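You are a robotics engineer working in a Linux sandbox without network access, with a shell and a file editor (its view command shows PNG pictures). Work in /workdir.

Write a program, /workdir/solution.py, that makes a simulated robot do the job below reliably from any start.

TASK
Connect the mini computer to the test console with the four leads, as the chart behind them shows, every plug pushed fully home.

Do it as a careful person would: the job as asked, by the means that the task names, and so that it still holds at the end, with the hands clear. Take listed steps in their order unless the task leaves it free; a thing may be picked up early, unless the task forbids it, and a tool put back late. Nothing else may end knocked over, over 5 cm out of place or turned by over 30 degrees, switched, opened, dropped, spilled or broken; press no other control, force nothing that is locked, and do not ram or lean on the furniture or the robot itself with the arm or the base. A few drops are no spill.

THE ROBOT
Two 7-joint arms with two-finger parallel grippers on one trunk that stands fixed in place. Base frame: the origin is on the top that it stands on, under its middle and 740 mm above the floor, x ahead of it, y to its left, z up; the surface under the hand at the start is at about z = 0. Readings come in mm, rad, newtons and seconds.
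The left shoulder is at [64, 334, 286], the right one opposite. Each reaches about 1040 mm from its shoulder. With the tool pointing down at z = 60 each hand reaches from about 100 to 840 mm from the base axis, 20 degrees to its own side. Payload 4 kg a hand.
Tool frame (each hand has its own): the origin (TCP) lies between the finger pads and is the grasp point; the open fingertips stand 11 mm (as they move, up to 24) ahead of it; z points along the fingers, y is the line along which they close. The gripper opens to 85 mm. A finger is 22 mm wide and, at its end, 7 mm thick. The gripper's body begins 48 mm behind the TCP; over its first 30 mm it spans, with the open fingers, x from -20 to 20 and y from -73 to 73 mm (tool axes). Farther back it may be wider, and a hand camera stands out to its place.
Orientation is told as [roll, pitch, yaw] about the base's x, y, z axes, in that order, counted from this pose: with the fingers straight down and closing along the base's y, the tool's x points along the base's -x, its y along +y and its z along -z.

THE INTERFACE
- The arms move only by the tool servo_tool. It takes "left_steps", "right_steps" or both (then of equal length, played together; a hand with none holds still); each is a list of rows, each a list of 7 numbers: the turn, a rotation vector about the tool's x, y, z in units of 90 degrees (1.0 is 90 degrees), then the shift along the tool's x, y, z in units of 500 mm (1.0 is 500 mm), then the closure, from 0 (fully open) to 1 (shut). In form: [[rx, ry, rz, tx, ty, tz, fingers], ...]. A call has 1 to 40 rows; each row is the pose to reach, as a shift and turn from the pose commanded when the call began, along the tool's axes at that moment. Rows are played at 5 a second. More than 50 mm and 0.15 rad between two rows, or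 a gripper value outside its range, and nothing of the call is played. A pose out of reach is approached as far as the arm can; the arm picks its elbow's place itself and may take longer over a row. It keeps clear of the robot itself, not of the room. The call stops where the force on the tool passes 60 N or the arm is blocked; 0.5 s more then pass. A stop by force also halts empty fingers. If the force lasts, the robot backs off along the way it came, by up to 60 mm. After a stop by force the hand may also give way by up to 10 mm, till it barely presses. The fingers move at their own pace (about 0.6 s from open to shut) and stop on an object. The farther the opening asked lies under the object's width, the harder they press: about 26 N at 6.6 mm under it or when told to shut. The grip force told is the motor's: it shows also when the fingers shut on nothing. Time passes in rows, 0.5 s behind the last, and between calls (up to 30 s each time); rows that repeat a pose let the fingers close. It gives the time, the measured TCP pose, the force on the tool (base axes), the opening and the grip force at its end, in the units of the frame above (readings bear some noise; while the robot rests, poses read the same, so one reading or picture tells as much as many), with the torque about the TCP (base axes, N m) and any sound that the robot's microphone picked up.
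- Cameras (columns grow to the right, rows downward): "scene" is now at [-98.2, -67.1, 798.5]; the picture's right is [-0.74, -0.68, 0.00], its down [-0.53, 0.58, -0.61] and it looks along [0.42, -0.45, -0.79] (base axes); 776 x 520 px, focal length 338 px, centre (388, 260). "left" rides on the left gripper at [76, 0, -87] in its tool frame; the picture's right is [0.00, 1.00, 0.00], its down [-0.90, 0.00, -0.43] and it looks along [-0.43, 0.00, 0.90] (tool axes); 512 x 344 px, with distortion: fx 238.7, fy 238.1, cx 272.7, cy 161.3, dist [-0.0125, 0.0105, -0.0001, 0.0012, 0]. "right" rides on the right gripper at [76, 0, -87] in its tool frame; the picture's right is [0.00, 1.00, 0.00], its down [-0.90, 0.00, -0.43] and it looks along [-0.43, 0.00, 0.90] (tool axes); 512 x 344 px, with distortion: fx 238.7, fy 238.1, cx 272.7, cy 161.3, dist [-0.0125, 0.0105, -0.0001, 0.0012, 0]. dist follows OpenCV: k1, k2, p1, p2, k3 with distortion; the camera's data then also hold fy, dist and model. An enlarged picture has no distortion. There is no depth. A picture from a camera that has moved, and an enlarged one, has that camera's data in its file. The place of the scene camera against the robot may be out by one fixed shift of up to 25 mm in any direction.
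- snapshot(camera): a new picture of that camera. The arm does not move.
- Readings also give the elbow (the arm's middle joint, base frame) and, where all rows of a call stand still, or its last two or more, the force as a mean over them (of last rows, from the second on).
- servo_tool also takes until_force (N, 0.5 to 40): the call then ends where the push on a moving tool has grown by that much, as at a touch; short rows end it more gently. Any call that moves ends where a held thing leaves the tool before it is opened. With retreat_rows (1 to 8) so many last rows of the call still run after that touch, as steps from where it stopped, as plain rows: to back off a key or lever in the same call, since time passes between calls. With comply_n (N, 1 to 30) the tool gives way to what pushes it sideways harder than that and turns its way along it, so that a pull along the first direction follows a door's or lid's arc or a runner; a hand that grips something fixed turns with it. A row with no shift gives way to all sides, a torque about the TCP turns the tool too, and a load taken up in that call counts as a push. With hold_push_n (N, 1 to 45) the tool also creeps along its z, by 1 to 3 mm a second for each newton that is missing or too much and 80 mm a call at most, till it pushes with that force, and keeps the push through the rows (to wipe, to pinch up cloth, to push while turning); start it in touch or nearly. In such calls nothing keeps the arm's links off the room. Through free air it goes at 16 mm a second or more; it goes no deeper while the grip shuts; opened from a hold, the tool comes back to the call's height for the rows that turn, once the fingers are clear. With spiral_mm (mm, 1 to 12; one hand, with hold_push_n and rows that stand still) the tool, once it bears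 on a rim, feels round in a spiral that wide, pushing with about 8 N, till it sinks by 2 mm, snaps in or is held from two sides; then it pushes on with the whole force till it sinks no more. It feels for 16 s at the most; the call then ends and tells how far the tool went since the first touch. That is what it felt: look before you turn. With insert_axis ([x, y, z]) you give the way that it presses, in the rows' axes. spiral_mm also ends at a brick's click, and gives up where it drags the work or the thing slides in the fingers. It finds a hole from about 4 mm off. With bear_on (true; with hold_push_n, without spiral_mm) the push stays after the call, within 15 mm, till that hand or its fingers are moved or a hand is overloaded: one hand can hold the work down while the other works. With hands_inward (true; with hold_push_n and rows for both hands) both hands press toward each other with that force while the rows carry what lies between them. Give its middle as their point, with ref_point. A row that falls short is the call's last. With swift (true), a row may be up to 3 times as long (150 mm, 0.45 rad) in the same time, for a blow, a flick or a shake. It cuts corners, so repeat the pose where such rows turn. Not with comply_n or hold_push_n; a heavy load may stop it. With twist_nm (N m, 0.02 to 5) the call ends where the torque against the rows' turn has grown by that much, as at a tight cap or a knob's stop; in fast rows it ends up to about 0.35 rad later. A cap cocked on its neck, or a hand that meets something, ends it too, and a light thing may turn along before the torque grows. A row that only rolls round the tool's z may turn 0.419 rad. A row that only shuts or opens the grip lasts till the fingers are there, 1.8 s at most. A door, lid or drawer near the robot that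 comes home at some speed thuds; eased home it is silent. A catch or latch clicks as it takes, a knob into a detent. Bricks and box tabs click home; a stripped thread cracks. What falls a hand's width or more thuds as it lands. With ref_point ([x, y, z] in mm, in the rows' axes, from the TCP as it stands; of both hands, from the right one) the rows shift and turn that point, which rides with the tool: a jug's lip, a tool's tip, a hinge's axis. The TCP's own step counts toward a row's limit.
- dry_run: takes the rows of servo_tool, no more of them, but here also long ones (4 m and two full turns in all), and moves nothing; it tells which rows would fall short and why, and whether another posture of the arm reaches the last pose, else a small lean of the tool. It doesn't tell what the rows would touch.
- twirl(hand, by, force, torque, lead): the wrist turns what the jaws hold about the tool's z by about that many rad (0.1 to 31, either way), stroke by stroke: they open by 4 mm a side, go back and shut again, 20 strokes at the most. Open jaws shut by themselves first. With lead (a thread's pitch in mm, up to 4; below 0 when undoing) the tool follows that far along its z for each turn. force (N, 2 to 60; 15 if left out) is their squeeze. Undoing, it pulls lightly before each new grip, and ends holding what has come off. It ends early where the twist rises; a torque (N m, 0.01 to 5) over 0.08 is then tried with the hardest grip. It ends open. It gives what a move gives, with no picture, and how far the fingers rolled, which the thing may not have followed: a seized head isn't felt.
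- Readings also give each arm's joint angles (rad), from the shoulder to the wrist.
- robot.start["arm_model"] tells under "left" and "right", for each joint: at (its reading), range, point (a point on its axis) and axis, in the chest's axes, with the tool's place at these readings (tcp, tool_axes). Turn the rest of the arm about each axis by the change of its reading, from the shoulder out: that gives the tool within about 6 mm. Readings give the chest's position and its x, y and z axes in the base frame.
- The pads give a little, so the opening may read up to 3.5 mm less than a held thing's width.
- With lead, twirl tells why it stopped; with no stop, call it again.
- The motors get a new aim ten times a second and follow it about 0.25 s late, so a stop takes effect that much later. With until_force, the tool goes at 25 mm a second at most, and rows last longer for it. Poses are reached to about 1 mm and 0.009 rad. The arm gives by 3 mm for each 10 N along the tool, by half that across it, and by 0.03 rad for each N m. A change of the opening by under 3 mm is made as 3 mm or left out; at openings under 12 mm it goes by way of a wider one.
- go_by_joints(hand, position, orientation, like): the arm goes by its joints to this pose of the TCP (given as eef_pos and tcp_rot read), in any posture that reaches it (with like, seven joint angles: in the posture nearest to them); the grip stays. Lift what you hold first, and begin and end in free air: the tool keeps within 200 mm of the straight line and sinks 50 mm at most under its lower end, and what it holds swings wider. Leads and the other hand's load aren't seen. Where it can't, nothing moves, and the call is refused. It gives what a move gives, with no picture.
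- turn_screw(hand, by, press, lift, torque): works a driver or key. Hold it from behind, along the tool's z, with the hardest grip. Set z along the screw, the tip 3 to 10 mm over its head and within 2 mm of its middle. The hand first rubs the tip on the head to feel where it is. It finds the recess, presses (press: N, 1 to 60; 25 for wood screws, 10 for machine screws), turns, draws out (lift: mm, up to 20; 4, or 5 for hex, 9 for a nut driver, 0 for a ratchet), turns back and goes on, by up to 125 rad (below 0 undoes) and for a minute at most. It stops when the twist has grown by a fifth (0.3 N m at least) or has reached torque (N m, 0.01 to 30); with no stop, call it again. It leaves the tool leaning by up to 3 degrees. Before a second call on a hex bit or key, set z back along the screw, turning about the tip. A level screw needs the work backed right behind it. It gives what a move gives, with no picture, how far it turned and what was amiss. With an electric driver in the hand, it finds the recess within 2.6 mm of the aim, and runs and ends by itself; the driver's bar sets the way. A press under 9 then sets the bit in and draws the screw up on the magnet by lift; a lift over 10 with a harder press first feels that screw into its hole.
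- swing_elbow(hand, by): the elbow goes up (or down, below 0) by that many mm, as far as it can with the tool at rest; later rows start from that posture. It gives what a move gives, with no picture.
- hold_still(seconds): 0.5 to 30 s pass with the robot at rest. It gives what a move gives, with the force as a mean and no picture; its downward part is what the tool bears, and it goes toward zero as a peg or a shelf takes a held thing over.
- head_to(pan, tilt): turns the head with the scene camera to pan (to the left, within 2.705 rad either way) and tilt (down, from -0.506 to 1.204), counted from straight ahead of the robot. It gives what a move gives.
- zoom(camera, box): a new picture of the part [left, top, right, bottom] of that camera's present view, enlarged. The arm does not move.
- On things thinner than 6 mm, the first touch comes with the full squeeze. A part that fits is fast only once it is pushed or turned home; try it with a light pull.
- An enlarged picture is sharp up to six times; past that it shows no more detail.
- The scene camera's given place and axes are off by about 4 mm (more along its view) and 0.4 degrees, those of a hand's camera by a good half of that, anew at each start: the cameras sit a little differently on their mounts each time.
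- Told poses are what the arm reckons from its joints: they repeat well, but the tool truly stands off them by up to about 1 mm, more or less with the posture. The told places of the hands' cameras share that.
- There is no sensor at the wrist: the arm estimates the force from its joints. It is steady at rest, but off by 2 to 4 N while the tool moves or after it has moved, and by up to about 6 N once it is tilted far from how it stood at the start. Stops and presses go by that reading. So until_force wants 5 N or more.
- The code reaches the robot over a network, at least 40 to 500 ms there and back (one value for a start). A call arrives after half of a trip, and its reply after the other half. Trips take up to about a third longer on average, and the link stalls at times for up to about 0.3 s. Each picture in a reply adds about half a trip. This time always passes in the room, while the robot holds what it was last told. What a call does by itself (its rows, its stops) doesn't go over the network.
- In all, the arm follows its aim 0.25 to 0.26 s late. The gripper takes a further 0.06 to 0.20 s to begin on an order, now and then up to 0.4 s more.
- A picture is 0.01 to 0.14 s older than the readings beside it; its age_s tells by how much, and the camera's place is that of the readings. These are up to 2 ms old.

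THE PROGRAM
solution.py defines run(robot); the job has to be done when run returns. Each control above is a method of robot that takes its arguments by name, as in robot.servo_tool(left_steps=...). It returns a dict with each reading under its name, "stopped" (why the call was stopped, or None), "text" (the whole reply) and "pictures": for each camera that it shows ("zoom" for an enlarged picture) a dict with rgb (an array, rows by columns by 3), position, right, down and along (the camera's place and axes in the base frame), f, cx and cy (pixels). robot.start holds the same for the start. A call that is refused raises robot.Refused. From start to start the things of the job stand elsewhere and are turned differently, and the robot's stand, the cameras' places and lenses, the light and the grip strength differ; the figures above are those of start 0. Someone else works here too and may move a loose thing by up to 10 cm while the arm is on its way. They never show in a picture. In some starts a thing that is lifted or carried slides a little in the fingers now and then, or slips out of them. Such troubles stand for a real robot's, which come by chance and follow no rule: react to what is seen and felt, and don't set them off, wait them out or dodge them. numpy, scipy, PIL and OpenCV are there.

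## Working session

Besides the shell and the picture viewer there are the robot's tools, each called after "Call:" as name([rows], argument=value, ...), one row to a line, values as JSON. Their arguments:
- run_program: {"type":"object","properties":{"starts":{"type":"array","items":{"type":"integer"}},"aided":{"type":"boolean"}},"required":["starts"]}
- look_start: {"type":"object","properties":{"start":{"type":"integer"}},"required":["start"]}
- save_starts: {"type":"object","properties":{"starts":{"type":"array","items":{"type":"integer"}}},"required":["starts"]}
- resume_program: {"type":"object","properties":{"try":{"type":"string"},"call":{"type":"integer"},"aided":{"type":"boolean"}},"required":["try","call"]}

Start 0 reads:
time_s: 0.0
left_eef_pos: [457.6, -41.2, 379.9]
left_tcp_rot: [0.002, 0.002, 0.002]
left_force: [0.0, 0.0, 0.0]
left_moment: [0.0, 0.0, 0.0]
left_opening: 85.2
left_gripper_force: 0.0
left_joint angles: [0.782, 0.592, 0.079, 0.806, -0.044, 1.749, 2.416]
left_elbow: [230.1, 168.1, 635.1]
right_eef_pos: [360.4, -513.3, 386.5]
right_tcp_rot: [0.0, -0.002, -0.002]
right_force: [0.0, 0.0, 0.0]
right_moment: [0.0, 0.0, 0.0]
right_opening: 85.2
right_gripper_force: 0.1
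right_joint angles: [-0.152, 0.084, 0.447, 1.522, -0.037, 1.541, -2.545]
right_elbow: [97.0, -342.0, 705.1]
chest position: [0.1, 0.2, 285.9]
chest axes: [[1.0, 0.0, 0.0], [0.0, 1.0, 0.0], [0.0, 0.0, 1.0]]
head pan, tilt: [-0.826, 0.908]
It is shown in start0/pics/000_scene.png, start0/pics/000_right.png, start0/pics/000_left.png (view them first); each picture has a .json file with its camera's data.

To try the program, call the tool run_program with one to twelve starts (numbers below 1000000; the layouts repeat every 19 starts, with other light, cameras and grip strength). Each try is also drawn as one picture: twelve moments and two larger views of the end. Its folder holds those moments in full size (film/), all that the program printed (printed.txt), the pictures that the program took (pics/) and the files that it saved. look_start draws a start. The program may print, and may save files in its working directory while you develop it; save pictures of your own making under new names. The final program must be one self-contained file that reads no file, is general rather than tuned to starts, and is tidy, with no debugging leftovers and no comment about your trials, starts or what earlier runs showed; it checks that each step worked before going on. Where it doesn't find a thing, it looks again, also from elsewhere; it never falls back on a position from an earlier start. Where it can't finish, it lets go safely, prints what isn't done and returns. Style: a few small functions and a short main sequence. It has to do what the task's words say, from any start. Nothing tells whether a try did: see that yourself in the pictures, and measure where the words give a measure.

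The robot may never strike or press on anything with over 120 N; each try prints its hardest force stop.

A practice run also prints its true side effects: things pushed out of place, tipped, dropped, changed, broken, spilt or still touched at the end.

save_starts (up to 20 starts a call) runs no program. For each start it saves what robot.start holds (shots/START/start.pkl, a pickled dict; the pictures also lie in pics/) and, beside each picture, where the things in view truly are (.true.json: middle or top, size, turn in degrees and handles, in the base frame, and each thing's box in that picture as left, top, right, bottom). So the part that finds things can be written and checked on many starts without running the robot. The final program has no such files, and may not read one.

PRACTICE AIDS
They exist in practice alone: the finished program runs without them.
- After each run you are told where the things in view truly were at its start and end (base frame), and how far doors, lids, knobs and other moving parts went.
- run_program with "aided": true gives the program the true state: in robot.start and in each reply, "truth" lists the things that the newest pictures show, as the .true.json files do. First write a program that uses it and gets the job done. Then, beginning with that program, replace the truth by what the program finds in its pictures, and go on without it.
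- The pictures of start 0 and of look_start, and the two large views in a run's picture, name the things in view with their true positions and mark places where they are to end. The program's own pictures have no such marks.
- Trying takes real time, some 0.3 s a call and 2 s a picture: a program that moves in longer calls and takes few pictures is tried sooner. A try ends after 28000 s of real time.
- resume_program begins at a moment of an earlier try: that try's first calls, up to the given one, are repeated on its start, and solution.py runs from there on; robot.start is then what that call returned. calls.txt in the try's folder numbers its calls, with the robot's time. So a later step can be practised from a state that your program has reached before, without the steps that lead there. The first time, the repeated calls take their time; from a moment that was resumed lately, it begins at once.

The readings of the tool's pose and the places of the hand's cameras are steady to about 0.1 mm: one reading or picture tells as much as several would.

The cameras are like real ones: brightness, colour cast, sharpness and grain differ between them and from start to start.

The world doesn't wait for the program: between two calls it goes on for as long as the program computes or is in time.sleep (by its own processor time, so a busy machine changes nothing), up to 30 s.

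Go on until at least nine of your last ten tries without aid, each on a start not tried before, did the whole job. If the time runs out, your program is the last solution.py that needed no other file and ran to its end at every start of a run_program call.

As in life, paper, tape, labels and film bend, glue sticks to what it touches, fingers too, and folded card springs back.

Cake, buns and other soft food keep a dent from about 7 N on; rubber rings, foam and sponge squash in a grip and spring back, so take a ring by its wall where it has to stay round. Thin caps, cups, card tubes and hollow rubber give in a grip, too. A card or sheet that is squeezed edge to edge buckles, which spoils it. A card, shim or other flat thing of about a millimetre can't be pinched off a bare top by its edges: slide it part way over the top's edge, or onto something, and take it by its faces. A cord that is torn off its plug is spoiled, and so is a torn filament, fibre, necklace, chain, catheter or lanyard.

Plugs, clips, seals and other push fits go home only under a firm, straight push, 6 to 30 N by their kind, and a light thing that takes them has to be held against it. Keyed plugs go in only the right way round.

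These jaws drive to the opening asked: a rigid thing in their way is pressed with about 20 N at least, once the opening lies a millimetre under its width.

```bash
cd /workdir; ls -laR . | head -60; cat start0/pics/*.json; nproc; free -g; python3 -c "import cv2, scipy, numpy; print(cv2.__version__, scipy.__version__, numpy.__version__)"; pip list 2>/dev/null
```

```text
.:
total 16
drwxr-xr-x  4 agent agent 4096 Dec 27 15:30 .
drwxr-xr-x 22 root  root  4096 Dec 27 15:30 ..
drwxr-xr-x  2 agent agent 4096 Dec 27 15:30 pics
drwxr-xr-x  3 agent agent 4096 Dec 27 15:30 start0

./pics:
total 8
drwxr-xr-x 2 agent agent 4096 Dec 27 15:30 .
drwxr-xr-x 4 agent agent 4096 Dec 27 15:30 ..

./start0:
total 12
drwxr-xr-x 3 agent agent 4096 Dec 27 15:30 .
drwxr-xr-x 4 agent agent 4096 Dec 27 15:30 ..
drwxr-xr-x 2 agent agent 4096 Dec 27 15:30 pics

./start0/pics:
total 1148
drwxr-xr-x 2 agent agent   4096 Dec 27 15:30 .
drwxr-xr-x 3 agent agent   4096 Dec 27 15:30 ..
-rw-r--r-- 1 agent agent    270 Jan  1  1970 000_left.json
-rw-r--r-- 1 agent agent 272307 Jan  1  1970 000_left.png
-rw-r--r-- 1 agent agent    269 Jan  1  1970 000_right.json
-rw-r--r-- 1 agent agent 252932 Jan  1  1970 000_right.png
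-rw-r--r-- 1 agent agent    195 Jan  1  1970 000_scene.json
-rw-r--r-- 1 agent agent 625005 Jan  1  1970 000_scene.png
{"position": [381.2, -41.4, 466.9], "right": [-0.002, 1.0, 0.0029], "down": [0.9029, 0.0006, 0.4298], "along": [0.4298, 0.0035, -0.9029], "f": 238.7, "cx": 272.7, "cy": 161.3, "fy": 238.1, "dist": [-0.0125, 0.0105, -0.0001, 0.0012, 0], "model": "radial", "age_s": 0.019}{"position": [284.5, -513.4, 474.0], "right": [0.0006, 1.0, 0.0006], "down": [0.902, -0.0008, 0.4317], "along": [0.4317, 0.0002, -0.902], "f": 238.7, "cx": 272.7, "cy": 161.3, "fy": 238.1, "dist": [-0.0125, 0.0105, -0.0001, 0.0012, 0], "model": "radial", "age_s": 0.04}{"position": [-98.2, -67.1, 798.5], "right": [-0.7355, -0.6776, 0.0], "down": [-0.5343, 0.5799, -0.615], "along": [0.4167, -0.4523, -0.7885], "f": 337.8, "cx": 388.0, "cy": 260.0, "age_s": 0.046}2
               total        used        free      shared  buff/cache   available
Mem:               3           0           3           0           0           3
Swap:              0           0           0
4.12.0 1.16.1 2.3.5
```

View /workdir/start0/pics/000_scene.png

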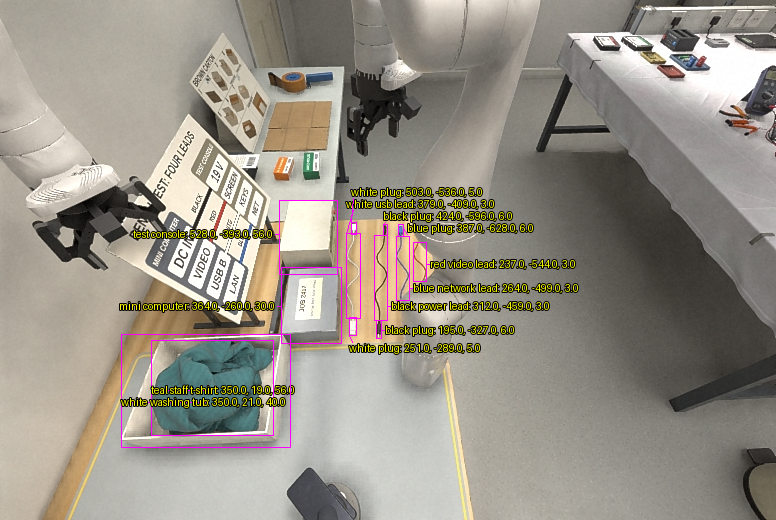

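View /workdir/start0/pics/000_right.png

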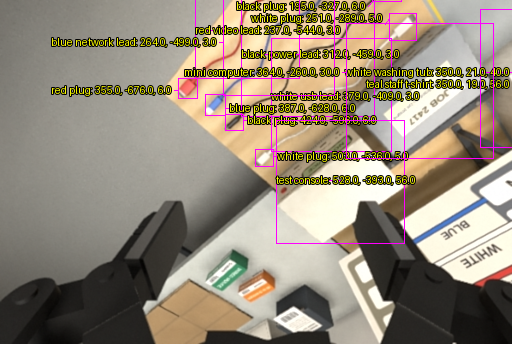

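View /workdir/start0/pics/000_left.png

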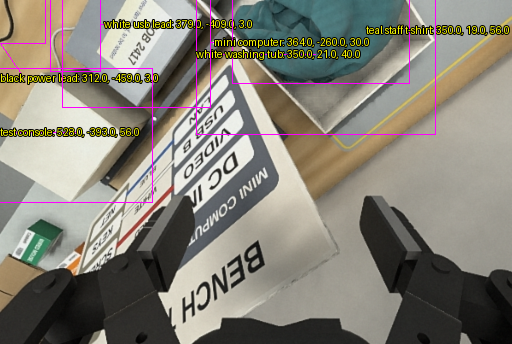

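Call:
save_starts(starts=[0,1,2,3,4,5,6,7,8,9,10,11,12,13,14,15,16,17,18])

```text
shots/0: start.pkl, pics/000_scene.true.json, pics/000_right.true.json, pics/000_left.true.json
shots/1: start.pkl, pics/000_scene.true.json, pics/000_right.true.json, pics/000_left.true.json
shots/2: start.pkl, pics/000_scene.true.json, pics/000_right.true.json, pics/000_left.true.json
shots/3: start.pkl, pics/000_scene.true.json, pics/000_right.true.json, pics/000_left.true.json
shots/4: start.pkl, pics/000_scene.true.json, pics/000_right.true.json, pics/000_left.true.json
shots/5: start.pkl, pics/000_scene.true.json, pics/000_right.true.json, pics/000_left.true.json
shots/6: start.pkl, pics/000_scene.true.json, pics/000_right.true.json, pics/000_left.true.json
shots/7: start.pkl, pics/000_scene.true.json, pics/000_right.true.json, pics/000_left.true.json
shots/8: start.pkl, pics/000_scene.true.json, pics/000_right.true.json, pics/000_left.true.json
shots/9: start.pkl, pics/000_scene.true.json, pics/000_right.true.json, pics/000_left.true.json
shots/10: start.pkl, pics/000_scene.true.json, pics/000_right.true.json, pics/000_left.true.json
shots/11: start.pkl, pics/000_scene.true.json, pics/000_right.true.json, pics/000_left.true.json
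shots/12: start.pkl, pics/000_scene.true.json, pics/000_right.true.json, pics/000_left.true.json
shots/13: start.pkl, pics/000_scene.true.json, pics/000_right.true.json, pics/000_left.true.json
shots/14: start.pkl, pics/000_scene.true.json, pics/000_right.true.json, pics/000_left.true.json
shots/15: start.pkl, pics/000_scene.true.json, pics/000_right.true.json, pics/000_left.true.json
shots/16: start.pkl, pics/000_scene.true.json, pics/000_right.true.json, pics/000_left.true.json
shots/17: start.pkl, pics/000_scene.true.json, pics/000_right.true.json, pics/000_left.true.json
shots/18: start.pkl, pics/000_scene.true.json, pics/000_right.true.json, pics/000_left.true.json
```

Call:
look_start(start=1)

```text
time_s: 0.0
left_eef_pos: [459.5, -12.0, 402.0]
left_tcp_rot: [0.0, 0.0, 0.0]
left_force: [0.0, 0.0, 0.0]
left_moment: [0.0, 0.0, 0.0]
left_opening: 85.2
left_gripper_force: 0.1
left_joint angles: [0.709, 0.546, 0.007, 0.812, -0.003, 1.784, 2.438]
left_elbow: [230.1, 191.9, 645.0]
right_eef_pos: [388.6, -460.9, 396.4]
right_tcp_rot: [0.0, 0.0, 0.0]
right_force: [0.0, 0.0, 0.0]
right_moment: [0.0, 0.0, 0.0]
right_opening: 85.2
right_gripper_force: 0.0
right_joint angles: [0.096, 0.091, 0.541, 1.487, -0.045, 1.576, -2.7]
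right_elbow: [102.0, -332.0, 705.0]
chest position: [-0.0, 0.1, 285.7]
chest axes: [[1.0, 0.0, 0.0], [0.0, 1.0, 0.0], [0.0, 0.0, 1.0]]
head pan, tilt: [-0.998, 0.742]
pictures: runs/002_start1/pics/000_scene.png, runs/002_start1/pics/000_right.png, runs/002_start1/pics/000_left.png
```

```bash
cd /workdir; ls shots/0 shots/0/pics; cat shots/0/pics/000_scene.true.json; echo; python3 -c "
import pickle
s=pickle.load(open('shots/0/start.pkl','rb'))
for k,v in s.items():
    if k=='pictures':
        for c,p in v.items(): print(c,{a:(b if a!='rgb' else b.shape) for a,b in p.items()})
    else: print(k,repr(v))
"
```

```text
shots/0:
pics
start.pkl

shots/0/pics:
000_left.json
000_left.png
000_left.true.json
000_right.json
000_right.png
000_right.true.json
000_scene.json
000_scene.png
000_scene.true.json
{"time_s": 0.0, "things": [{"name": "black power lead", "centre": [312.0, -459.0, 3.0], "corners": [[407.0, -576.0, 6.0], [407.0, -576.0, 6.0], [212.0, -347.0, 6.0], [212.0, -347.0, 6.0]], "top_z": 6.0, "box": [374, 235, 387, 320]}, {"name": "black plug", "centre": [195.0, -327.0, 6.0], "size": [11.0, 11.0, 38.0], "yaw": 40.0, "tilt": 90, "foot_top_z": [0.0, 11.0], "box": [376, 320, 381, 338]}, {"name": "black plug", "centre": [424.0, -596.0, 6.0], "size": [11.0, 11.0, 38.0], "yaw": -140.0, "tilt": 90, "foot_top_z": [0.0, 11.0], "box": [383, 224, 387, 235]}, {"name": "red video lead", "centre": [237.0, -544.0, 3.0], "corners": [[133.0, -436.0, 6.0], [337.0, -657.0, 6.0], [337.0, -657.0, 6.0], [133.0, -436.0, 6.0]], "top_z": 6.0, "box": [413, 242, 426, 281]}, {"name": "red plug", "centre": [355.0, -676.0, 6.0], "size": [20.0, 11.0, 37.0], "yaw": -137.0, "tilt": 90, "foot_top_z": [0.0, 11.0]}, {"name": "white usb lead", "centre": [379.0, -409.0, 3.0], "corners": [[269.0, -307.0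, 5.0], [484.0, -517.0, 5.0], [484.0, -517.0, 5.0], [269.0, -307.0, 5.0]], "top_z": 5.0, "box": [346, 233, 360, 318]}, {"name": "white plug", "centre": [251.0, -289.0, 5.0], "size": [16.0, 9.0, 37.0], "yaw": 46.0, "tilt": 90, "foot_top_z": [0.0, 9.0], "box": [349, 317, 356, 335]}, {"name": "white plug", "centre": [503.0, -536.0, 5.0], "size": [16.0, 9.0, 37.0], "yaw": -134.0, "tilt": 90, "foot_top_z": [0.0, 9.0], "box": [351, 222, 356, 234]}, {"name": "blue network lead", "centre": [264.0, -499.0, 3.0], "corners": [[156.0, -394.0, 6.0], [367.0, -608.0, 6.0], [367.0, -608.0, 6.0], [156.0, -394.0, 6.0]], "top_z": 6.0, "box": [396, 236, 409, 300]}, {"name": "blue plug", "centre": [387.0, -628.0, 6.0], "size": [14.0, 12.0, 41.0], "yaw": -135.0, "tilt": 90, "foot_top_z": [0.0, 12.0], "box": [398, 224, 403, 236]}, {"name": "teal staff t-shirt", "centre": [350.0, 19.0, 56.0], "corners": [[218.0, 24.0, 36.0], [346.0, -113.0, 7.0], [445.0, 48.0, 6.0], [327.0, 125.0, 65.0]], "top_z": 155.0, "own_corners": [[269.0, -25.0, 6.0], [316.0, -4.0, 5.0], [323.0, -91.0, 19.0], [337.0, -64.0, 5.0]], "lies_open": 0.1, "neck": [374.0, 48.0, 100.0], "box": [151, 340, 273, 435]}, {"name": "white washing tub", "centre": [350.0, 21.0, 40.0], "size": [204.0, 274.0, 80.0], "yaw": -45.0, "tilt": 0, "foot_top_z": [0.0, 80.0], "box": [121, 334, 290, 447]}, {"name": "test console", "centre": [528.0, -393.0, 56.0], "size": [188.0, 130.0, 112.0], "yaw": -45.0, "tilt": 0, "foot_top_z": [0.0, 112.0], "box": [279, 200, 337, 274]}, {"name": "mini computer", "centre": [364.0, -260.0, 30.0], "size": [188.0, 130.0, 60.0], "yaw": -44.0, "tilt": 0, "foot_top_z": [0.0, 60.0], "box": [281, 267, 341, 343]}]}
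stopped None
text 'time_s: 0.0\nleft_eef_pos: [457.6, -41.2, 379.9]\nleft_tcp_rot: [0.002, 0.002, 0.002]\nleft_force: [0.0, 0.0, 0.0]\nleft_moment: [0.0, 0.0, 0.0]\nleft_opening: 85.2\nleft_gripper_force: 0.0\nleft_joint angles: [0.782, 0.592, 0.079, 0.806, -0.044, 1.749, 2.416]\nleft_elbow: [230.1, 168.1, 635.1]\nright_eef_pos: [360.4, -513.3, 386.5]\nright_tcp_rot: [0.0, -0.002, -0.002]\nright_force: [0.0, 0.0, 0.0]\nright_moment: [0.0, 0.0, 0.0]\nright_opening: 85.2\nright_gripper_force: 0.1\nright_joint angles: [-0.152, 0.084, 0.447, 1.522, -0.037, 1.541, -2.545]\nright_elbow: [97.0, -342.0, 705.1]\nchest position: [0.1, 0.2, 285.9]\nchest axes: [[1.0, 0.0, 0.0], [0.0, 1.0, 0.0], [0.0, 0.0, 1.0]]\nhead pan, tilt: [-0.826, 0.908]'
time_s 0.0
left_eef_pos [457.6, -41.2, 379.9]
left_tcp_rot [0.002, 0.002, 0.002]
left_force [0.0, 0.0, 0.0]
left_moment [0.0, 0.0, 0.0]
left_opening 85.2
left_gripper_force 0.0
left_joint angles [0.782, 0.592, 0.079, 0.806, -0.044, 1.749, 2.416]
left_elbow [230.1, 168.1, 635.1]
right_eef_pos [360.4, -513.3, 386.5]
right_tcp_rot [0.0, -0.002, -0.002]
right_force [0.0, 0.0, 0.0]
right_moment [0.0, 0.0, 0.0]
right_opening 85.2
right_gripper_force 0.1
right_joint angles [-0.152, 0.084, 0.447, 1.522, -0.037, 1.541, -2.545]
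right_elbow [97.0, -342.0, 705.1]
chest position [0.1, 0.2, 285.9]
chest axes [[1.0, 0.0, 0.0], [0.0, 1.0, 0.0], [0.0, 0.0, 1.0]]
head pan, tilt [-0.826, 0.908]
scene {'position': array([-98.2, -67.1, 798.5]), 'right': array([-0.7355, -0.6776,  0.    ]), 'down': array([-0.5343,  0.5799, -0.615 ]), 'along': array([ 0.4167, -0.4523, -0.7885]), 'f': 337.8, 'cx': 388.0, 'cy': 260.0, 'age_s': 0.046, 'rgb': (520, 776, 3)}
right {'position': array([ 284.5, -513.4,  474. ]), 'right': array([6.e-04, 1.e+00, 6.e-04]), 'down': array([ 9.020e-01, -8.000e-04,  4.317e-01]), 'along': array([ 4.317e-01,  2.000e-04, -9.020e-01]), 'f': 238.7, 'cx': 272.7, 'cy': 161.3, 'fy': 238.1, 'dist': array([-0.0125,  0.0105, -0.0001,  0.0012,  0.    ]), 'model': 'radial', 'age_s': 0.04, 'rgb': (344, 512, 3)}
left {'position': array([381.2, -41.4, 466.9]), 'right': array([-0.002 ,  1.    ,  0.0029]), 'down': array([9.029e-01, 6.000e-04, 4.298e-01]), 'along': array([ 0.4298,  0.0035, -0.9029]), 'f': 238.7, 'cx': 272.7, 'cy': 161.3, 'fy': 238.1, 'dist': array([-0.0125,  0.0105, -0.0001,  0.0012,  0.    ]), 'model': 'radial', 'age_s': 0.019, 'rgb': (344, 512, 3)}
arm_model {'left': {'at': [0.78191, 0.59114, 0.07889, 0.80564, -0.04363, 1.7483, 2.41606], 'range': [[-3.05433, 3.05433], [-2.19911, 2.19911], [-3.05433, 3.05433], [0.03491, 2.53073], [-3.05433, 3.05433], [-2.04204, 2.04204], [-3.05433, 3.05433]], 'point': [[60.0, 330.0, -128.3], [63.8, 333.8, 0.0], [151.5, 255.7, 174.7], [230.5, 168.3, 349.1], [380.0, 27.5, 385.2], [458.0, -41.7, 403.7], [457.7, -41.5, 236.2]], 'axis': [[0.0, 0.0, -1.0], [0.7047, 0.7096, 0.0], [0.3954, -0.3927, 0.8303], [0.656, 0.7535, 0.0439], [0.7376, -0.6523, 0.1745], [0.6624, 0.7492, 0.0009], [-0.001, 0.0021, -1.0]], 'slides': [False, False, False, False, False, False, False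], 'tcp': [457.6, -41.2, 94.2], 'tool_axes': [[-1.0, -0.0016, 0.001], [-0.0016, 1.0, 0.0021], [-0.001, 0.0021, -1.0]]}, 'right': {'at': [-0.15149, 0.08412, 0.44733, 1.5228, -0.03683, 1.54165, -2.54399], 'range': [[-3.05433, 3.05433], [-2.19911, 2.19911], [-3.05433, 3.05433], [0.03491, 2.53073], [-3.05433, 3.05433], [-2.04204, 2.04204], [-3.05433, 3.05433]], 'point': [[60.0, -330.0, -128.3], [59.2, -335.3, 0.0], [75.7, -344.3, 209.7], [96.7, -341.7, 419.1], [272.4, -453.8, 413.1], [360.0, -513.3, 410.1], [360.3, -513.3, 242.7]], 'axis': [[0.0, 0.0, 1.0], [0.151, 0.9885, 0.0], [-0.083, 0.0127, -0.9965], [0.5623, 0.8261, -0.0363], [-0.8258, 0.5633, 0.0278], [0.5635, 0.8261, 0.0005], [-0.0013, 0.0003, 1.0]], 'slides': [False, False, False, False, False, False, False], 'tcp': [360.5, -513.3, 100.6], 'tool_axes': [[-1.0, 0.0011, -0.0013], [0.0011, 1.0, -0.0003], [0.0013, -0.0003, -1.0]]}}
```

View /workdir/runs/002_start1/pics/000_scene.png

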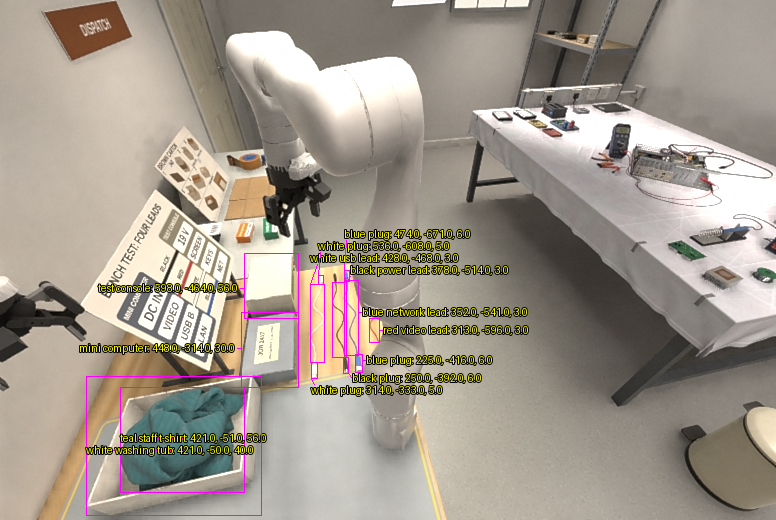

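```bash
cd /workdir; python3 -c "
import pickle,json,cv2,numpy as np
ims=[]
for i in range(19):
    s=pickle.load(open(f'shots/{i}/start.pkl','rb'))
    im=s['pictures']['scene']['rgb'][:,:,::-1].copy()
    cv2.putText(im,str(i),(10,40),0,1.2,(0,0,255),2)
    ims.append(cv2.resize(im,None,fx=.66,fy=.66,interpolation=cv2.INTER_AREA))
    T={}
    for c in ['scene','right','left']:
        for t in json.load(open(f'shots/{i}/pics/000_{c}.true.json'))['things']:
            T[(t['name'],tuple(t['centre']))]=t
    print(i,s['left_eef_pos'],s['right_eef_pos'],s['chest position'],s['head pan, tilt'] if 'head pan, tilt' in s else '', s['pictures']['scene']['position'],s['pictures']['scene']['f'],s['pictures']['right']['f'])
    for k,t in sorted(T.items()):
        if 'lead' in k[0]: continue
        print('    ',t['name'],t['centre'],t.get('size'),t.get('yaw'))
ims.append(ims[0]*0)
for n in range(2):
    cv2.imwrite(f'pics/m{n}.png',np.vstack([np.hstack(ims[n*9+r*3:n*9+r*3+3]) for r in range(3)]))
"
```

```text
0 [457.6, -41.2, 379.9] [360.4, -513.3, 386.5] [0.1, 0.2, 285.9] [-0.826, 0.908] [-98.2 -67.1 798.5] 337.8 238.7
     black plug [195.0, -327.0, 6.0] [11.0, 11.0, 38.0] 40.0
     black plug [424.0, -596.0, 6.0] [11.0, 11.0, 38.0] -140.0
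     blue plug [387.0, -628.0, 6.0] [14.0, 12.0, 41.0] -135.0
     mini computer [364.0, -260.0, 30.0] [188.0, 130.0, 60.0] -44.0
     red plug [355.0, -676.0, 6.0] [20.0, 11.0, 37.0] -137.0
     teal staff t-shirt [350.0, 19.0, 56.0] None None
     test console [528.0, -393.0, 56.0] [188.0, 130.0, 112.0] -45.0
     white plug [251.0, -289.0, 5.0] [16.0, 9.0, 37.0] 46.0
     white plug [503.0, -536.0, 5.0] [16.0, 9.0, 37.0] -134.0
     white washing tub [350.0, 21.0, 40.0] [204.0, 274.0, 80.0] -45.0
1 [459.5, -12.0, 402.0] [388.6, -460.9, 396.4] [-0.0, 0.1, 285.7] [-0.998, 0.742] [-104.4  -86.2  814.6] 317.3 238.7
     black plug [250.0, -392.0, 6.0] [11.0, 11.0, 38.0] 45.0
     black plug [500.0, -642.0, 6.0] [11.0, 11.0, 38.0] -135.0
     blue plug [225.0, -416.0, 6.0] [14.0, 12.0, 41.0] 44.0
     blue plug [474.0, -671.0, 6.0] [14.0, 12.0, 41.0] -136.0
     mini computer [448.0, -314.0, 30.0] [188.0, 130.0, 60.0] -45.0
     red plug [434.0, -725.0, 6.0] [20.0, 11.0, 37.0] -136.0
     teal staff t-shirt [421.0, -51.0, 56.0] None None
     test console [598.0, -464.0, 56.0] [188.0, 130.0, 112.0] -45.0
     white plug [314.0, -333.0, 5.0] [16.0, 9.0, 37.0] 39.0
     white plug [536.0, -608.0, 5.0] [16.0, 9.0, 37.0] -141.0
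     white washing tub [421.0, -50.0, 40.0] [204.0, 274.0, 80.0] -45.0
2 [370.4, -69.3, 369.4] [402.3, -481.1, 378.2] [0.1, 0.2, 285.8] [-0.628, 0.927] [-87.4 -52.7 796.8] 334.5 238.7
     black plug [264.0, -381.0, 6.0] [11.0, 11.0, 38.0] 51.0
     black plug [537.0, -605.0, 6.0] [11.0, 11.0, 38.0] -129.0
     blue plug [229.0, -429.0, 6.0] [14.0, 12.0, 41.0] 40.0
     blue plug [458.0, -703.0, 6.0] [14.0, 12.0, 41.0] -140.0
     mini computer [448.0, -314.0, 30.0] [188.0, 130.0, 60.0] -45.0
     red plug [438.0, -736.0, 6.0] [20.0, 11.0, 37.0] -135.0
     teal staff t-shirt [421.0, -51.0, 56.0] None None
     test console [598.0, -464.0, 56.0] [188.0, 130.0, 112.0] -45.0
     white plug [313.0, -341.0, 5.0] [16.0, 9.0, 37.0] 46.0
     white plug [567.0, -586.0, 5.0] [16.0, 9.0, 37.0] -134.0
     white washing tub [421.0, -50.0, 40.0] [204.0, 274.0, 80.0] -45.0
3 [453.4, -77.0, 380.1] [349.7, -520.4, 386.9] [0.2, 0.1, 285.9] [-0.894, 0.902] [-102.6  -71.4  799. ] 295.1 238.7
     black plug [218.0, -353.0, 6.0] [11.0, 11.0, 38.0] 44.0
     black plug [462.0, -608.0, 6.0] [11.0, 11.0, 38.0] -136.0
     blue plug [172.0, -396.0, 6.0] [14.0, 12.0, 41.0] 43.0
     blue plug [417.0, -655.0, 6.0] [14.0, 12.0, 41.0] -137.0
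     mini computer [413.0, -279.0, 30.0] [188.0, 130.0, 60.0] -45.0
     red plug [398.0, -690.0, 6.0] [20.0, 11.0, 37.0] -132.0
     teal staff t-shirt [385.0, -16.0, 56.0] None None
     test console [563.0, -429.0, 56.0] [188.0, 130.0, 112.0] -45.0
     white plug [256.0, -339.0, 5.0] [16.0, 9.0, 37.0] 47.0
     white plug [513.0, -581.0, 5.0] [16.0, 9.0, 37.0] -133.0
     white washing tub [385.0, -15.0, 40.0] [204.0, 274.0, 80.0] -45.0
4 [453.7, -74.3, 399.4] [62.2, -676.0, 339.4] [-0.1, -0.0, 285.9] [-0.937, 0.887] [-105.   -74.9  800.5] 301.1 238.7
     black plug [142.0, -463.0, 6.0] [11.0, 11.0, 38.0] 29.0
     black plug [430.0, -632.0, 6.0] [11.0, 11.0, 38.0] -105.0
     blue plug [171.0, -426.0, 6.0] [14.0, 12.0, 41.0] 44.0
     blue plug [405.0, -698.0, 6.0] [14.0, 12.0, 41.0] -137.0
     mini computer [378.0, -314.0, 30.0] [188.0, 130.0, 60.0] -45.0
     red plug [120.0, -491.0, 6.0] [20.0, 11.0, 37.0] 46.0
     red plug [375.0, -735.0, 6.0] [20.0, 11.0, 37.0] -134.0
     teal staff t-shirt [350.0, -51.0, 56.0] None None
     white plug [224.0, -343.0, 5.0] [16.0, 9.0, 37.0] 47.0
     white plug [481.0, -585.0, 5.0] [16.0, 9.0, 37.0] -133.0
     white washing tub [350.0, -50.0, 40.0] [204.0, 274.0, 80.0] -45.0
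5 [455.9, -58.7, 373.5] [164.7, -653.9, 330.7] [-0.0, -0.1, 285.8] [-0.932, 0.752] [-99.2 -81.8 813.6] 331.4 238.7
     black plug [239.0, -422.0, 6.0] [11.0, 11.0, 38.0] 47.0
     black plug [499.0, -661.0, 6.0] [11.0, 11.0, 38.0] -133.0
     blue plug [206.0, -452.0, 6.0] [14.0, 12.0, 41.0] 48.0
     blue plug [471.0, -691.0, 6.0] [14.0, 12.0, 41.0] -132.0
     mini computer [440.0, -334.0, 30.0] [188.0, 130.0, 60.0] -46.0
     red plug [176.0, -486.0, 6.0] [20.0, 11.0, 37.0] 46.0
     red plug [430.0, -731.0, 6.0] [20.0, 11.0, 37.0] -134.0
     teal staff t-shirt [421.0, -51.0, 56.0] None None
     white plug [304.0, -362.0, 5.0] [16.0, 9.0, 37.0] 44.0
     white plug [551.0, -615.0, 5.0] [16.0, 9.0, 37.0] -136.0
     white washing tub [421.0, -50.0, 40.0] [204.0, 274.0, 80.0] -45.0
6 [459.6, -10.9, 386.6] [62.1, -676.4, 382.6] [-0.0, -0.1, 285.8] [-0.658, 0.901] [-87.3 -56.  799.2] 342.9 238.7
     black plug [166.0, -422.0, 6.0] [11.0, 11.0, 38.0] 48.0
     black plug [431.0, -656.0, 6.0] [11.0, 11.0, 38.0] -132.0
     blue plug [146.0, -455.0, 6.0] [14.0, 12.0, 41.0] 45.0
     blue plug [401.0, -705.0, 6.0] [14.0, 12.0, 41.0] -134.0
     red plug [120.0, -476.0, 6.0] [20.0, 11.0, 37.0] 43.0
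     red plug [359.0, -736.0, 6.0] [20.0, 11.0, 37.0] -137.0
     teal staff t-shirt [350.0, -51.0, 56.0] None None
     white plug [212.0, -361.0, 5.0] [16.0, 9.0, 37.0] 49.0
     white plug [477.0, -594.0, 5.0] [16.0, 9.0, 37.0] -131.0
     white washing tub [350.0, -50.0, 40.0] [204.0, 274.0, 80.0] -45.0
7 [540.8, -49.9, 333.2] [377.0, -501.0, 400.7] [-0.3, -0.1, 285.8] [-1.026, 0.86] [-110.9  -81.1  803.1] 361.1 238.7
     black plug [189.0, -410.0, 6.0] [11.0, 11.0, 38.0] 46.0
     black plug [444.0, -655.0, 6.0] [11.0, 11.0, 38.0] -134.0
     blue plug [390.0, -680.0, 6.0] [14.0, 12.0, 41.0] -136.0
     mini computer [378.0, -314.0, 30.0] [188.0, 130.0, 60.0] -45.0
     red plug [377.0, -720.0, 6.0] [20.0, 11.0, 37.0] -133.0
     teal staff t-shirt [350.0, -51.0, 56.0] None None
     test console [518.0, -474.0, 56.0] [188.0, 130.0, 112.0] -50.0
     white plug [239.0, -337.0, 5.0] [16.0, 9.0, 37.0] 41.0
     white plug [471.0, -603.0, 5.0] [16.0, 9.0, 37.0] -139.0
     white washing tub [350.0, -50.0, 40.0] [204.0, 274.0, 80.0] -45.0
8 [459.6, -34.1, 402.1] [64.8, -802.1, 296.1] [-0.0, -0.2, 285.6] [-0.667, 0.791] [-81.7 -61.5 809.8] 393.3 238.7
     black plug [148.0, -427.0, 6.0] [11.0, 11.0, 38.0] 49.0
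     black plug [416.0, -658.0, 6.0] [11.0, 11.0, 38.0] -131.0
     blue plug [128.0, -452.0, 6.0] [14.0, 12.0, 41.0] 48.0
     blue plug [394.0, -691.0, 6.0] [14.0, 12.0, 41.0] -132.0
     red plug [110.0, -500.0, 6.0] [20.0, 11.0, 37.0] 49.0
     red plug [374.0, -734.0, 6.0] [20.0, 11.0, 37.0] -131.0
     teal staff t-shirt [350.0, -51.0, 56.0] None None
     white plug [218.0, -347.0, 5.0] [16.0, 9.0, 37.0] 49.0
     white plug [485.0, -577.0, 5.0] [16.0, 9.0, 37.0] -131.0
     white washing tub [350.0, -50.0, 40.0] [204.0, 274.0, 80.0] -45.0
9 [459.7, -10.4, 389.2] [422.4, -463.1, 383.6] [0.2, 0.1, 285.8] [-0.714, 0.682] [-79.9 -69.4 820.9] 304.2 238.7
     black plug [264.0, -389.0, 6.0] [11.0, 11.0, 38.0] 49.0
     black plug [529.0, -622.0, 6.0] [11.0, 11.0, 38.0] -131.0
     blue plug [227.0, -431.0, 6.0] [14.0, 12.0, 41.0] 42.0
     blue plug [465.0, -698.0, 6.0] [14.0, 12.0, 41.0] -138.0
     mini computer [448.0, -314.0, 30.0] [188.0, 130.0, 60.0] -45.0
     red plug [428.0, -727.0, 6.0] [20.0, 11.0, 37.0] -138.0
     teal staff t-shirt [421.0, -51.0, 56.0] None None
     test console [588.0, -468.0, 56.0] [188.0, 130.0, 112.0] -48.0
     white plug [293.0, -360.0, 5.0] [16.0, 9.0, 37.0] 50.0
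     white plug [564.0, -587.0, 5.0] [16.0, 9.0, 37.0] -130.0
     white washing tub [421.0, -50.0, 40.0] [204.0, 274.0, 80.0] -45.0
10 [459.7, -5.8, 401.8] [370.4, -506.1, 371.3] [-0.2, 0.1, 285.7] [-0.887, 0.836] [-99.1 -74.8 805.4] 333.8 238.7
     black plug [251.0, -387.0, 6.0] [11.0, 11.0, 38.0] 46.0
     black plug [506.0, -632.0, 6.0] [11.0, 11.0, 38.0] -134.0
     blue plug [217.0, -433.0, 6.0] [14.0, 12.0, 41.0] 46.0
     blue plug [474.0, -681.0, 6.0] [14.0, 12.0, 41.0] -134.0
     mini computer [448.0, -314.0, 30.0] [188.0, 130.0, 60.0] -45.0
     red plug [412.0, -735.0, 6.0] [20.0, 11.0, 37.0] -136.0
     teal staff t-shirt [421.0, -51.0, 56.0] None None
     test console [598.0, -464.0, 56.0] [188.0, 130.0, 112.0] -45.0
     white plug [279.0, -362.0, 5.0] [16.0, 9.0, 37.0] 48.0
     white plug [541.0, -597.0, 5.0] [16.0, 9.0, 37.0] -132.0
     white washing tub [421.0, -50.0, 40.0] [204.0, 274.0, 80.0] -45.0
11 [457.1, -45.8, 402.1] [381.5, -497.4, 350.1] [-0.1, -0.1, 285.9] [-0.785, 0.744] [-87.5 -72.5 814.6] 351.0 238.7
     black plug [273.0, -397.0, 6.0] [11.0, 11.0, 38.0] 50.0
     black plug [542.0, -627.0, 6.0] [11.0, 11.0, 38.0] -130.0
     blue plug [475.0, -659.0, 6.0] [14.0, 12.0, 41.0] -127.0
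     mini computer [448.0, -314.0, 30.0] [188.0, 130.0, 60.0] -45.0
     red plug [428.0, -752.0, 6.0] [20.0, 11.0, 37.0] -136.0
     teal staff t-shirt [421.0, -51.0, 56.0] None None
     test console [598.0, -464.0, 56.0] [188.0, 130.0, 112.0] -45.0
     white plug [298.0, -377.0, 5.0] [16.0, 9.0, 37.0] 50.0
     white plug [568.0, -604.0, 5.0] [16.0, 9.0, 37.0] -130.0
     white washing tub [421.0, -50.0, 40.0] [204.0, 274.0, 80.0] -45.0
12 [457.6, -45.8, 402.6] [166.7, -662.6, 392.8] [0.1, -0.1, 285.9] [-0.707, 0.927] [-91.7 -58.2 796.8] 307.8 238.7
     black plug [194.0, -405.0, 6.0] [11.0, 11.0, 38.0] 61.0
     black plug [496.0, -588.0, 6.0] [11.0, 11.0, 38.0] -129.0
     blue plug [157.0, -420.0, 6.0] [14.0, 12.0, 41.0] 44.0
     blue plug [403.0, -679.0, 6.0] [14.0, 12.0, 41.0] -136.0
     red plug [118.0, -488.0, 6.0] [20.0, 11.0, 37.0] 45.0
     red plug [368.0, -737.0, 6.0] [20.0, 11.0, 37.0] -135.0
     teal staff t-shirt [350.0, -51.0, 56.0] None None
     white plug [236.0, -383.0, 5.0] [16.0, 9.0, 37.0] 47.0
     white plug [470.0, -638.0, 5.0] [16.0, 9.0, 37.0] -128.0
     white washing tub [350.0, -50.0, 40.0] [204.0, 274.0, 80.0] -45.0
13 [455.8, -60.5, 402.0] [61.7, -676.1, 392.8] [0.0, 0.1, 285.9] [-1.026, 1.127] [-122.5  -62.   780.5] 298.0 238.7
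     black plug [164.0, -412.0, 6.0] [11.0, 11.0, 38.0] 41.0
     black plug [396.0, -678.0, 6.0] [11.0, 11.0, 38.0] -139.0
     blue plug [144.0, -445.0, 6.0] [14.0, 12.0, 41.0] 42.0
     blue plug [385.0, -709.0, 6.0] [14.0, 12.0, 41.0] -138.0
     red plug [104.0, -475.0, 6.0] [20.0, 11.0, 37.0] 44.0
     red plug [350.0, -728.0, 6.0] [20.0, 11.0, 37.0] -136.0
     teal staff t-shirt [350.0, -51.0, 56.0] None None
     white plug [215.0, -384.0, 5.0] [16.0, 9.0, 37.0] 48.0
     white plug [477.0, -620.0, 5.0] [16.0, 9.0, 37.0] -132.0
     white washing tub [350.0, -50.0, 40.0] [204.0, 274.0, 80.0] -45.0
14 [459.6, -20.2, 402.2] [379.2, -498.9, 334.7] [0.1, 0.0, 285.7] [-0.99, 0.948] [-111.6  -73.7  795.1] 394.8 238.7
     black plug [266.0, -407.0, 6.0] [11.0, 11.0, 38.0] 42.0
     black plug [504.0, -669.0, 6.0] [11.0, 11.0, 38.0] -138.0
     blue plug [212.0, -427.0, 6.0] [14.0, 12.0, 41.0] 45.0
     blue plug [465.0, -680.0, 6.0] [14.0, 12.0, 41.0] -135.0
     mini computer [448.0, -314.0, 30.0] [188.0, 130.0, 60.0] -45.0
     red plug [195.0, -473.0, 6.0] [20.0, 11.0, 37.0] 43.0
     red plug [437.0, -730.0, 6.0] [20.0, 11.0, 37.0] -137.0
     teal staff t-shirt [421.0, -51.0, 56.0] None None
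     test console [586.0, -477.0, 56.0] [188.0, 130.0, 112.0] -50.0
     white plug [313.0, -366.0, 5.0] [16.0, 9.0, 37.0] 40.0
     white plug [542.0, -635.0, 5.0] [16.0, 9.0, 37.0] -140.0
     white washing tub [421.0, -50.0, 40.0] [204.0, 274.0, 80.0] -45.0
15 [371.0, -63.0, 307.0] [61.8, -677.3, 312.4] [-0.1, 0.1, 285.7] [-0.918, 1.004] [-109.3  -66.4  790.2] 392.3 238.7
     black plug [160.0, -423.0, 6.0] [11.0, 11.0, 38.0] 53.0
     black plug [441.0, -638.0, 6.0] [11.0, 11.0, 38.0] -127.0
     blue plug [132.0, -448.0, 6.0] [14.0, 12.0, 41.0] 49.0
     blue plug [399.0, -684.0, 6.0] [14.0, 12.0, 41.0] -131.0
     mini computer [378.0, -314.0, 30.0] [188.0, 130.0, 60.0] -45.0
     red plug [92.0, -474.0, 6.0] [20.0, 11.0, 37.0] 44.0
     red plug [336.0, -729.0, 6.0] [20.0, 11.0, 37.0] -136.0
     teal staff t-shirt [350.0, -51.0, 56.0] None None
     white plug [220.0, -349.0, 5.0] [16.0, 9.0, 37.0] 44.0
     white plug [464.0, -603.0, 5.0] [16.0, 9.0, 37.0] -136.0
     white washing tub [350.0, -50.0, 40.0] [204.0, 274.0, 80.0] -45.0
16 [459.0, -26.1, 362.4] [379.4, -568.9, 341.0] [-0.0, -0.1, 285.8] [-0.934, 0.778] [-100.3  -80.5  810.9] 378.0 238.7
     black plug [215.0, -356.0, 6.0] [11.0, 11.0, 38.0] 51.0
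     black plug [490.0, -579.0, 6.0] [11.0, 11.0, 38.0] -129.0
     blue plug [200.0, -403.0, 6.0] [14.0, 12.0, 41.0] 46.0
     blue plug [455.0, -652.0, 6.0] [14.0, 12.0, 41.0] -134.0
     mini computer [413.0, -279.0, 30.0] [188.0, 130.0, 60.0] -45.0
     red plug [392.0, -718.0, 6.0] [20.0, 11.0, 37.0] -140.0
     teal staff t-shirt [385.0, -16.0, 56.0] None None
     test console [563.0, -429.0, 56.0] [188.0, 130.0, 112.0] -45.0
     white plug [282.0, -307.0, 5.0] [16.0, 9.0, 37.0] 48.0
     white plug [544.0, -544.0, 5.0] [16.0, 9.0, 37.0] -132.0
     white washing tub [385.0, -15.0, 40.0] [204.0, 274.0, 80.0] -45.0
17 [458.8, -30.1, 402.5] [442.1, -569.8, 310.6] [0.0, 0.1, 285.9] [-0.934, 0.937] [-107.1  -71.5  795.9] 367.2 238.7
     black plug [273.0, -392.0, 6.0] [11.0, 11.0, 38.0] 44.0
     black plug [519.0, -646.0, 6.0] [11.0, 11.0, 38.0] -136.0
     blue plug [465.0, -679.0, 6.0] [14.0, 12.0, 41.0] -135.0
     mini computer [448.0, -314.0, 30.0] [188.0, 130.0, 60.0] -45.0
     red plug [426.0, -742.0, 6.0] [20.0, 11.0, 37.0] -136.0
     teal staff t-shirt [421.0, -51.0, 56.0] None None
     test console [598.0, -464.0, 56.0] [188.0, 130.0, 112.0] -45.0
     white plug [333.0, -334.0, 5.0] [16.0, 9.0, 37.0] 43.0
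     white plug [572.0, -593.0, 5.0] [16.0, 9.0, 37.0] -137.0
     white washing tub [421.0, -50.0, 40.0] [204.0, 274.0, 80.0] -45.0
18 [459.1, -25.0, 402.1] [427.7, -458.7, 390.5] [-0.0, 0.1, 285.7] [-0.641, 0.869] [-84.6 -56.3 802.2] 329.1 238.7
     black plug [264.0, -390.0, 6.0] [11.0, 11.0, 38.0] 42.0
     black plug [501.0, -653.0, 6.0] [11.0, 11.0, 38.0] -138.0
     blue plug [228.0, -431.0, 6.0] [14.0, 12.0, 41.0] 46.0
     blue plug [484.0, -680.0, 6.0] [14.0, 12.0, 41.0] -134.0
     mini computer [448.0, -314.0, 30.0] [188.0, 130.0, 60.0] -45.0
     red plug [438.0, -722.0, 6.0] [20.0, 11.0, 37.0] -130.0
     teal staff t-shirt [421.0, -51.0, 56.0] None None
     test console [591.0, -474.0, 56.0] [188.0, 130.0, 112.0] -49.0
     white plug [288.0, -369.0, 5.0] [16.0, 9.0, 37.0] 51.0
     white plug [562.0, -591.0, 5.0] [16.0, 9.0, 37.0] -129.0
     white washing tub [421.0, -50.0, 40.0] [204.0, 274.0, 80.0] -45.0
```

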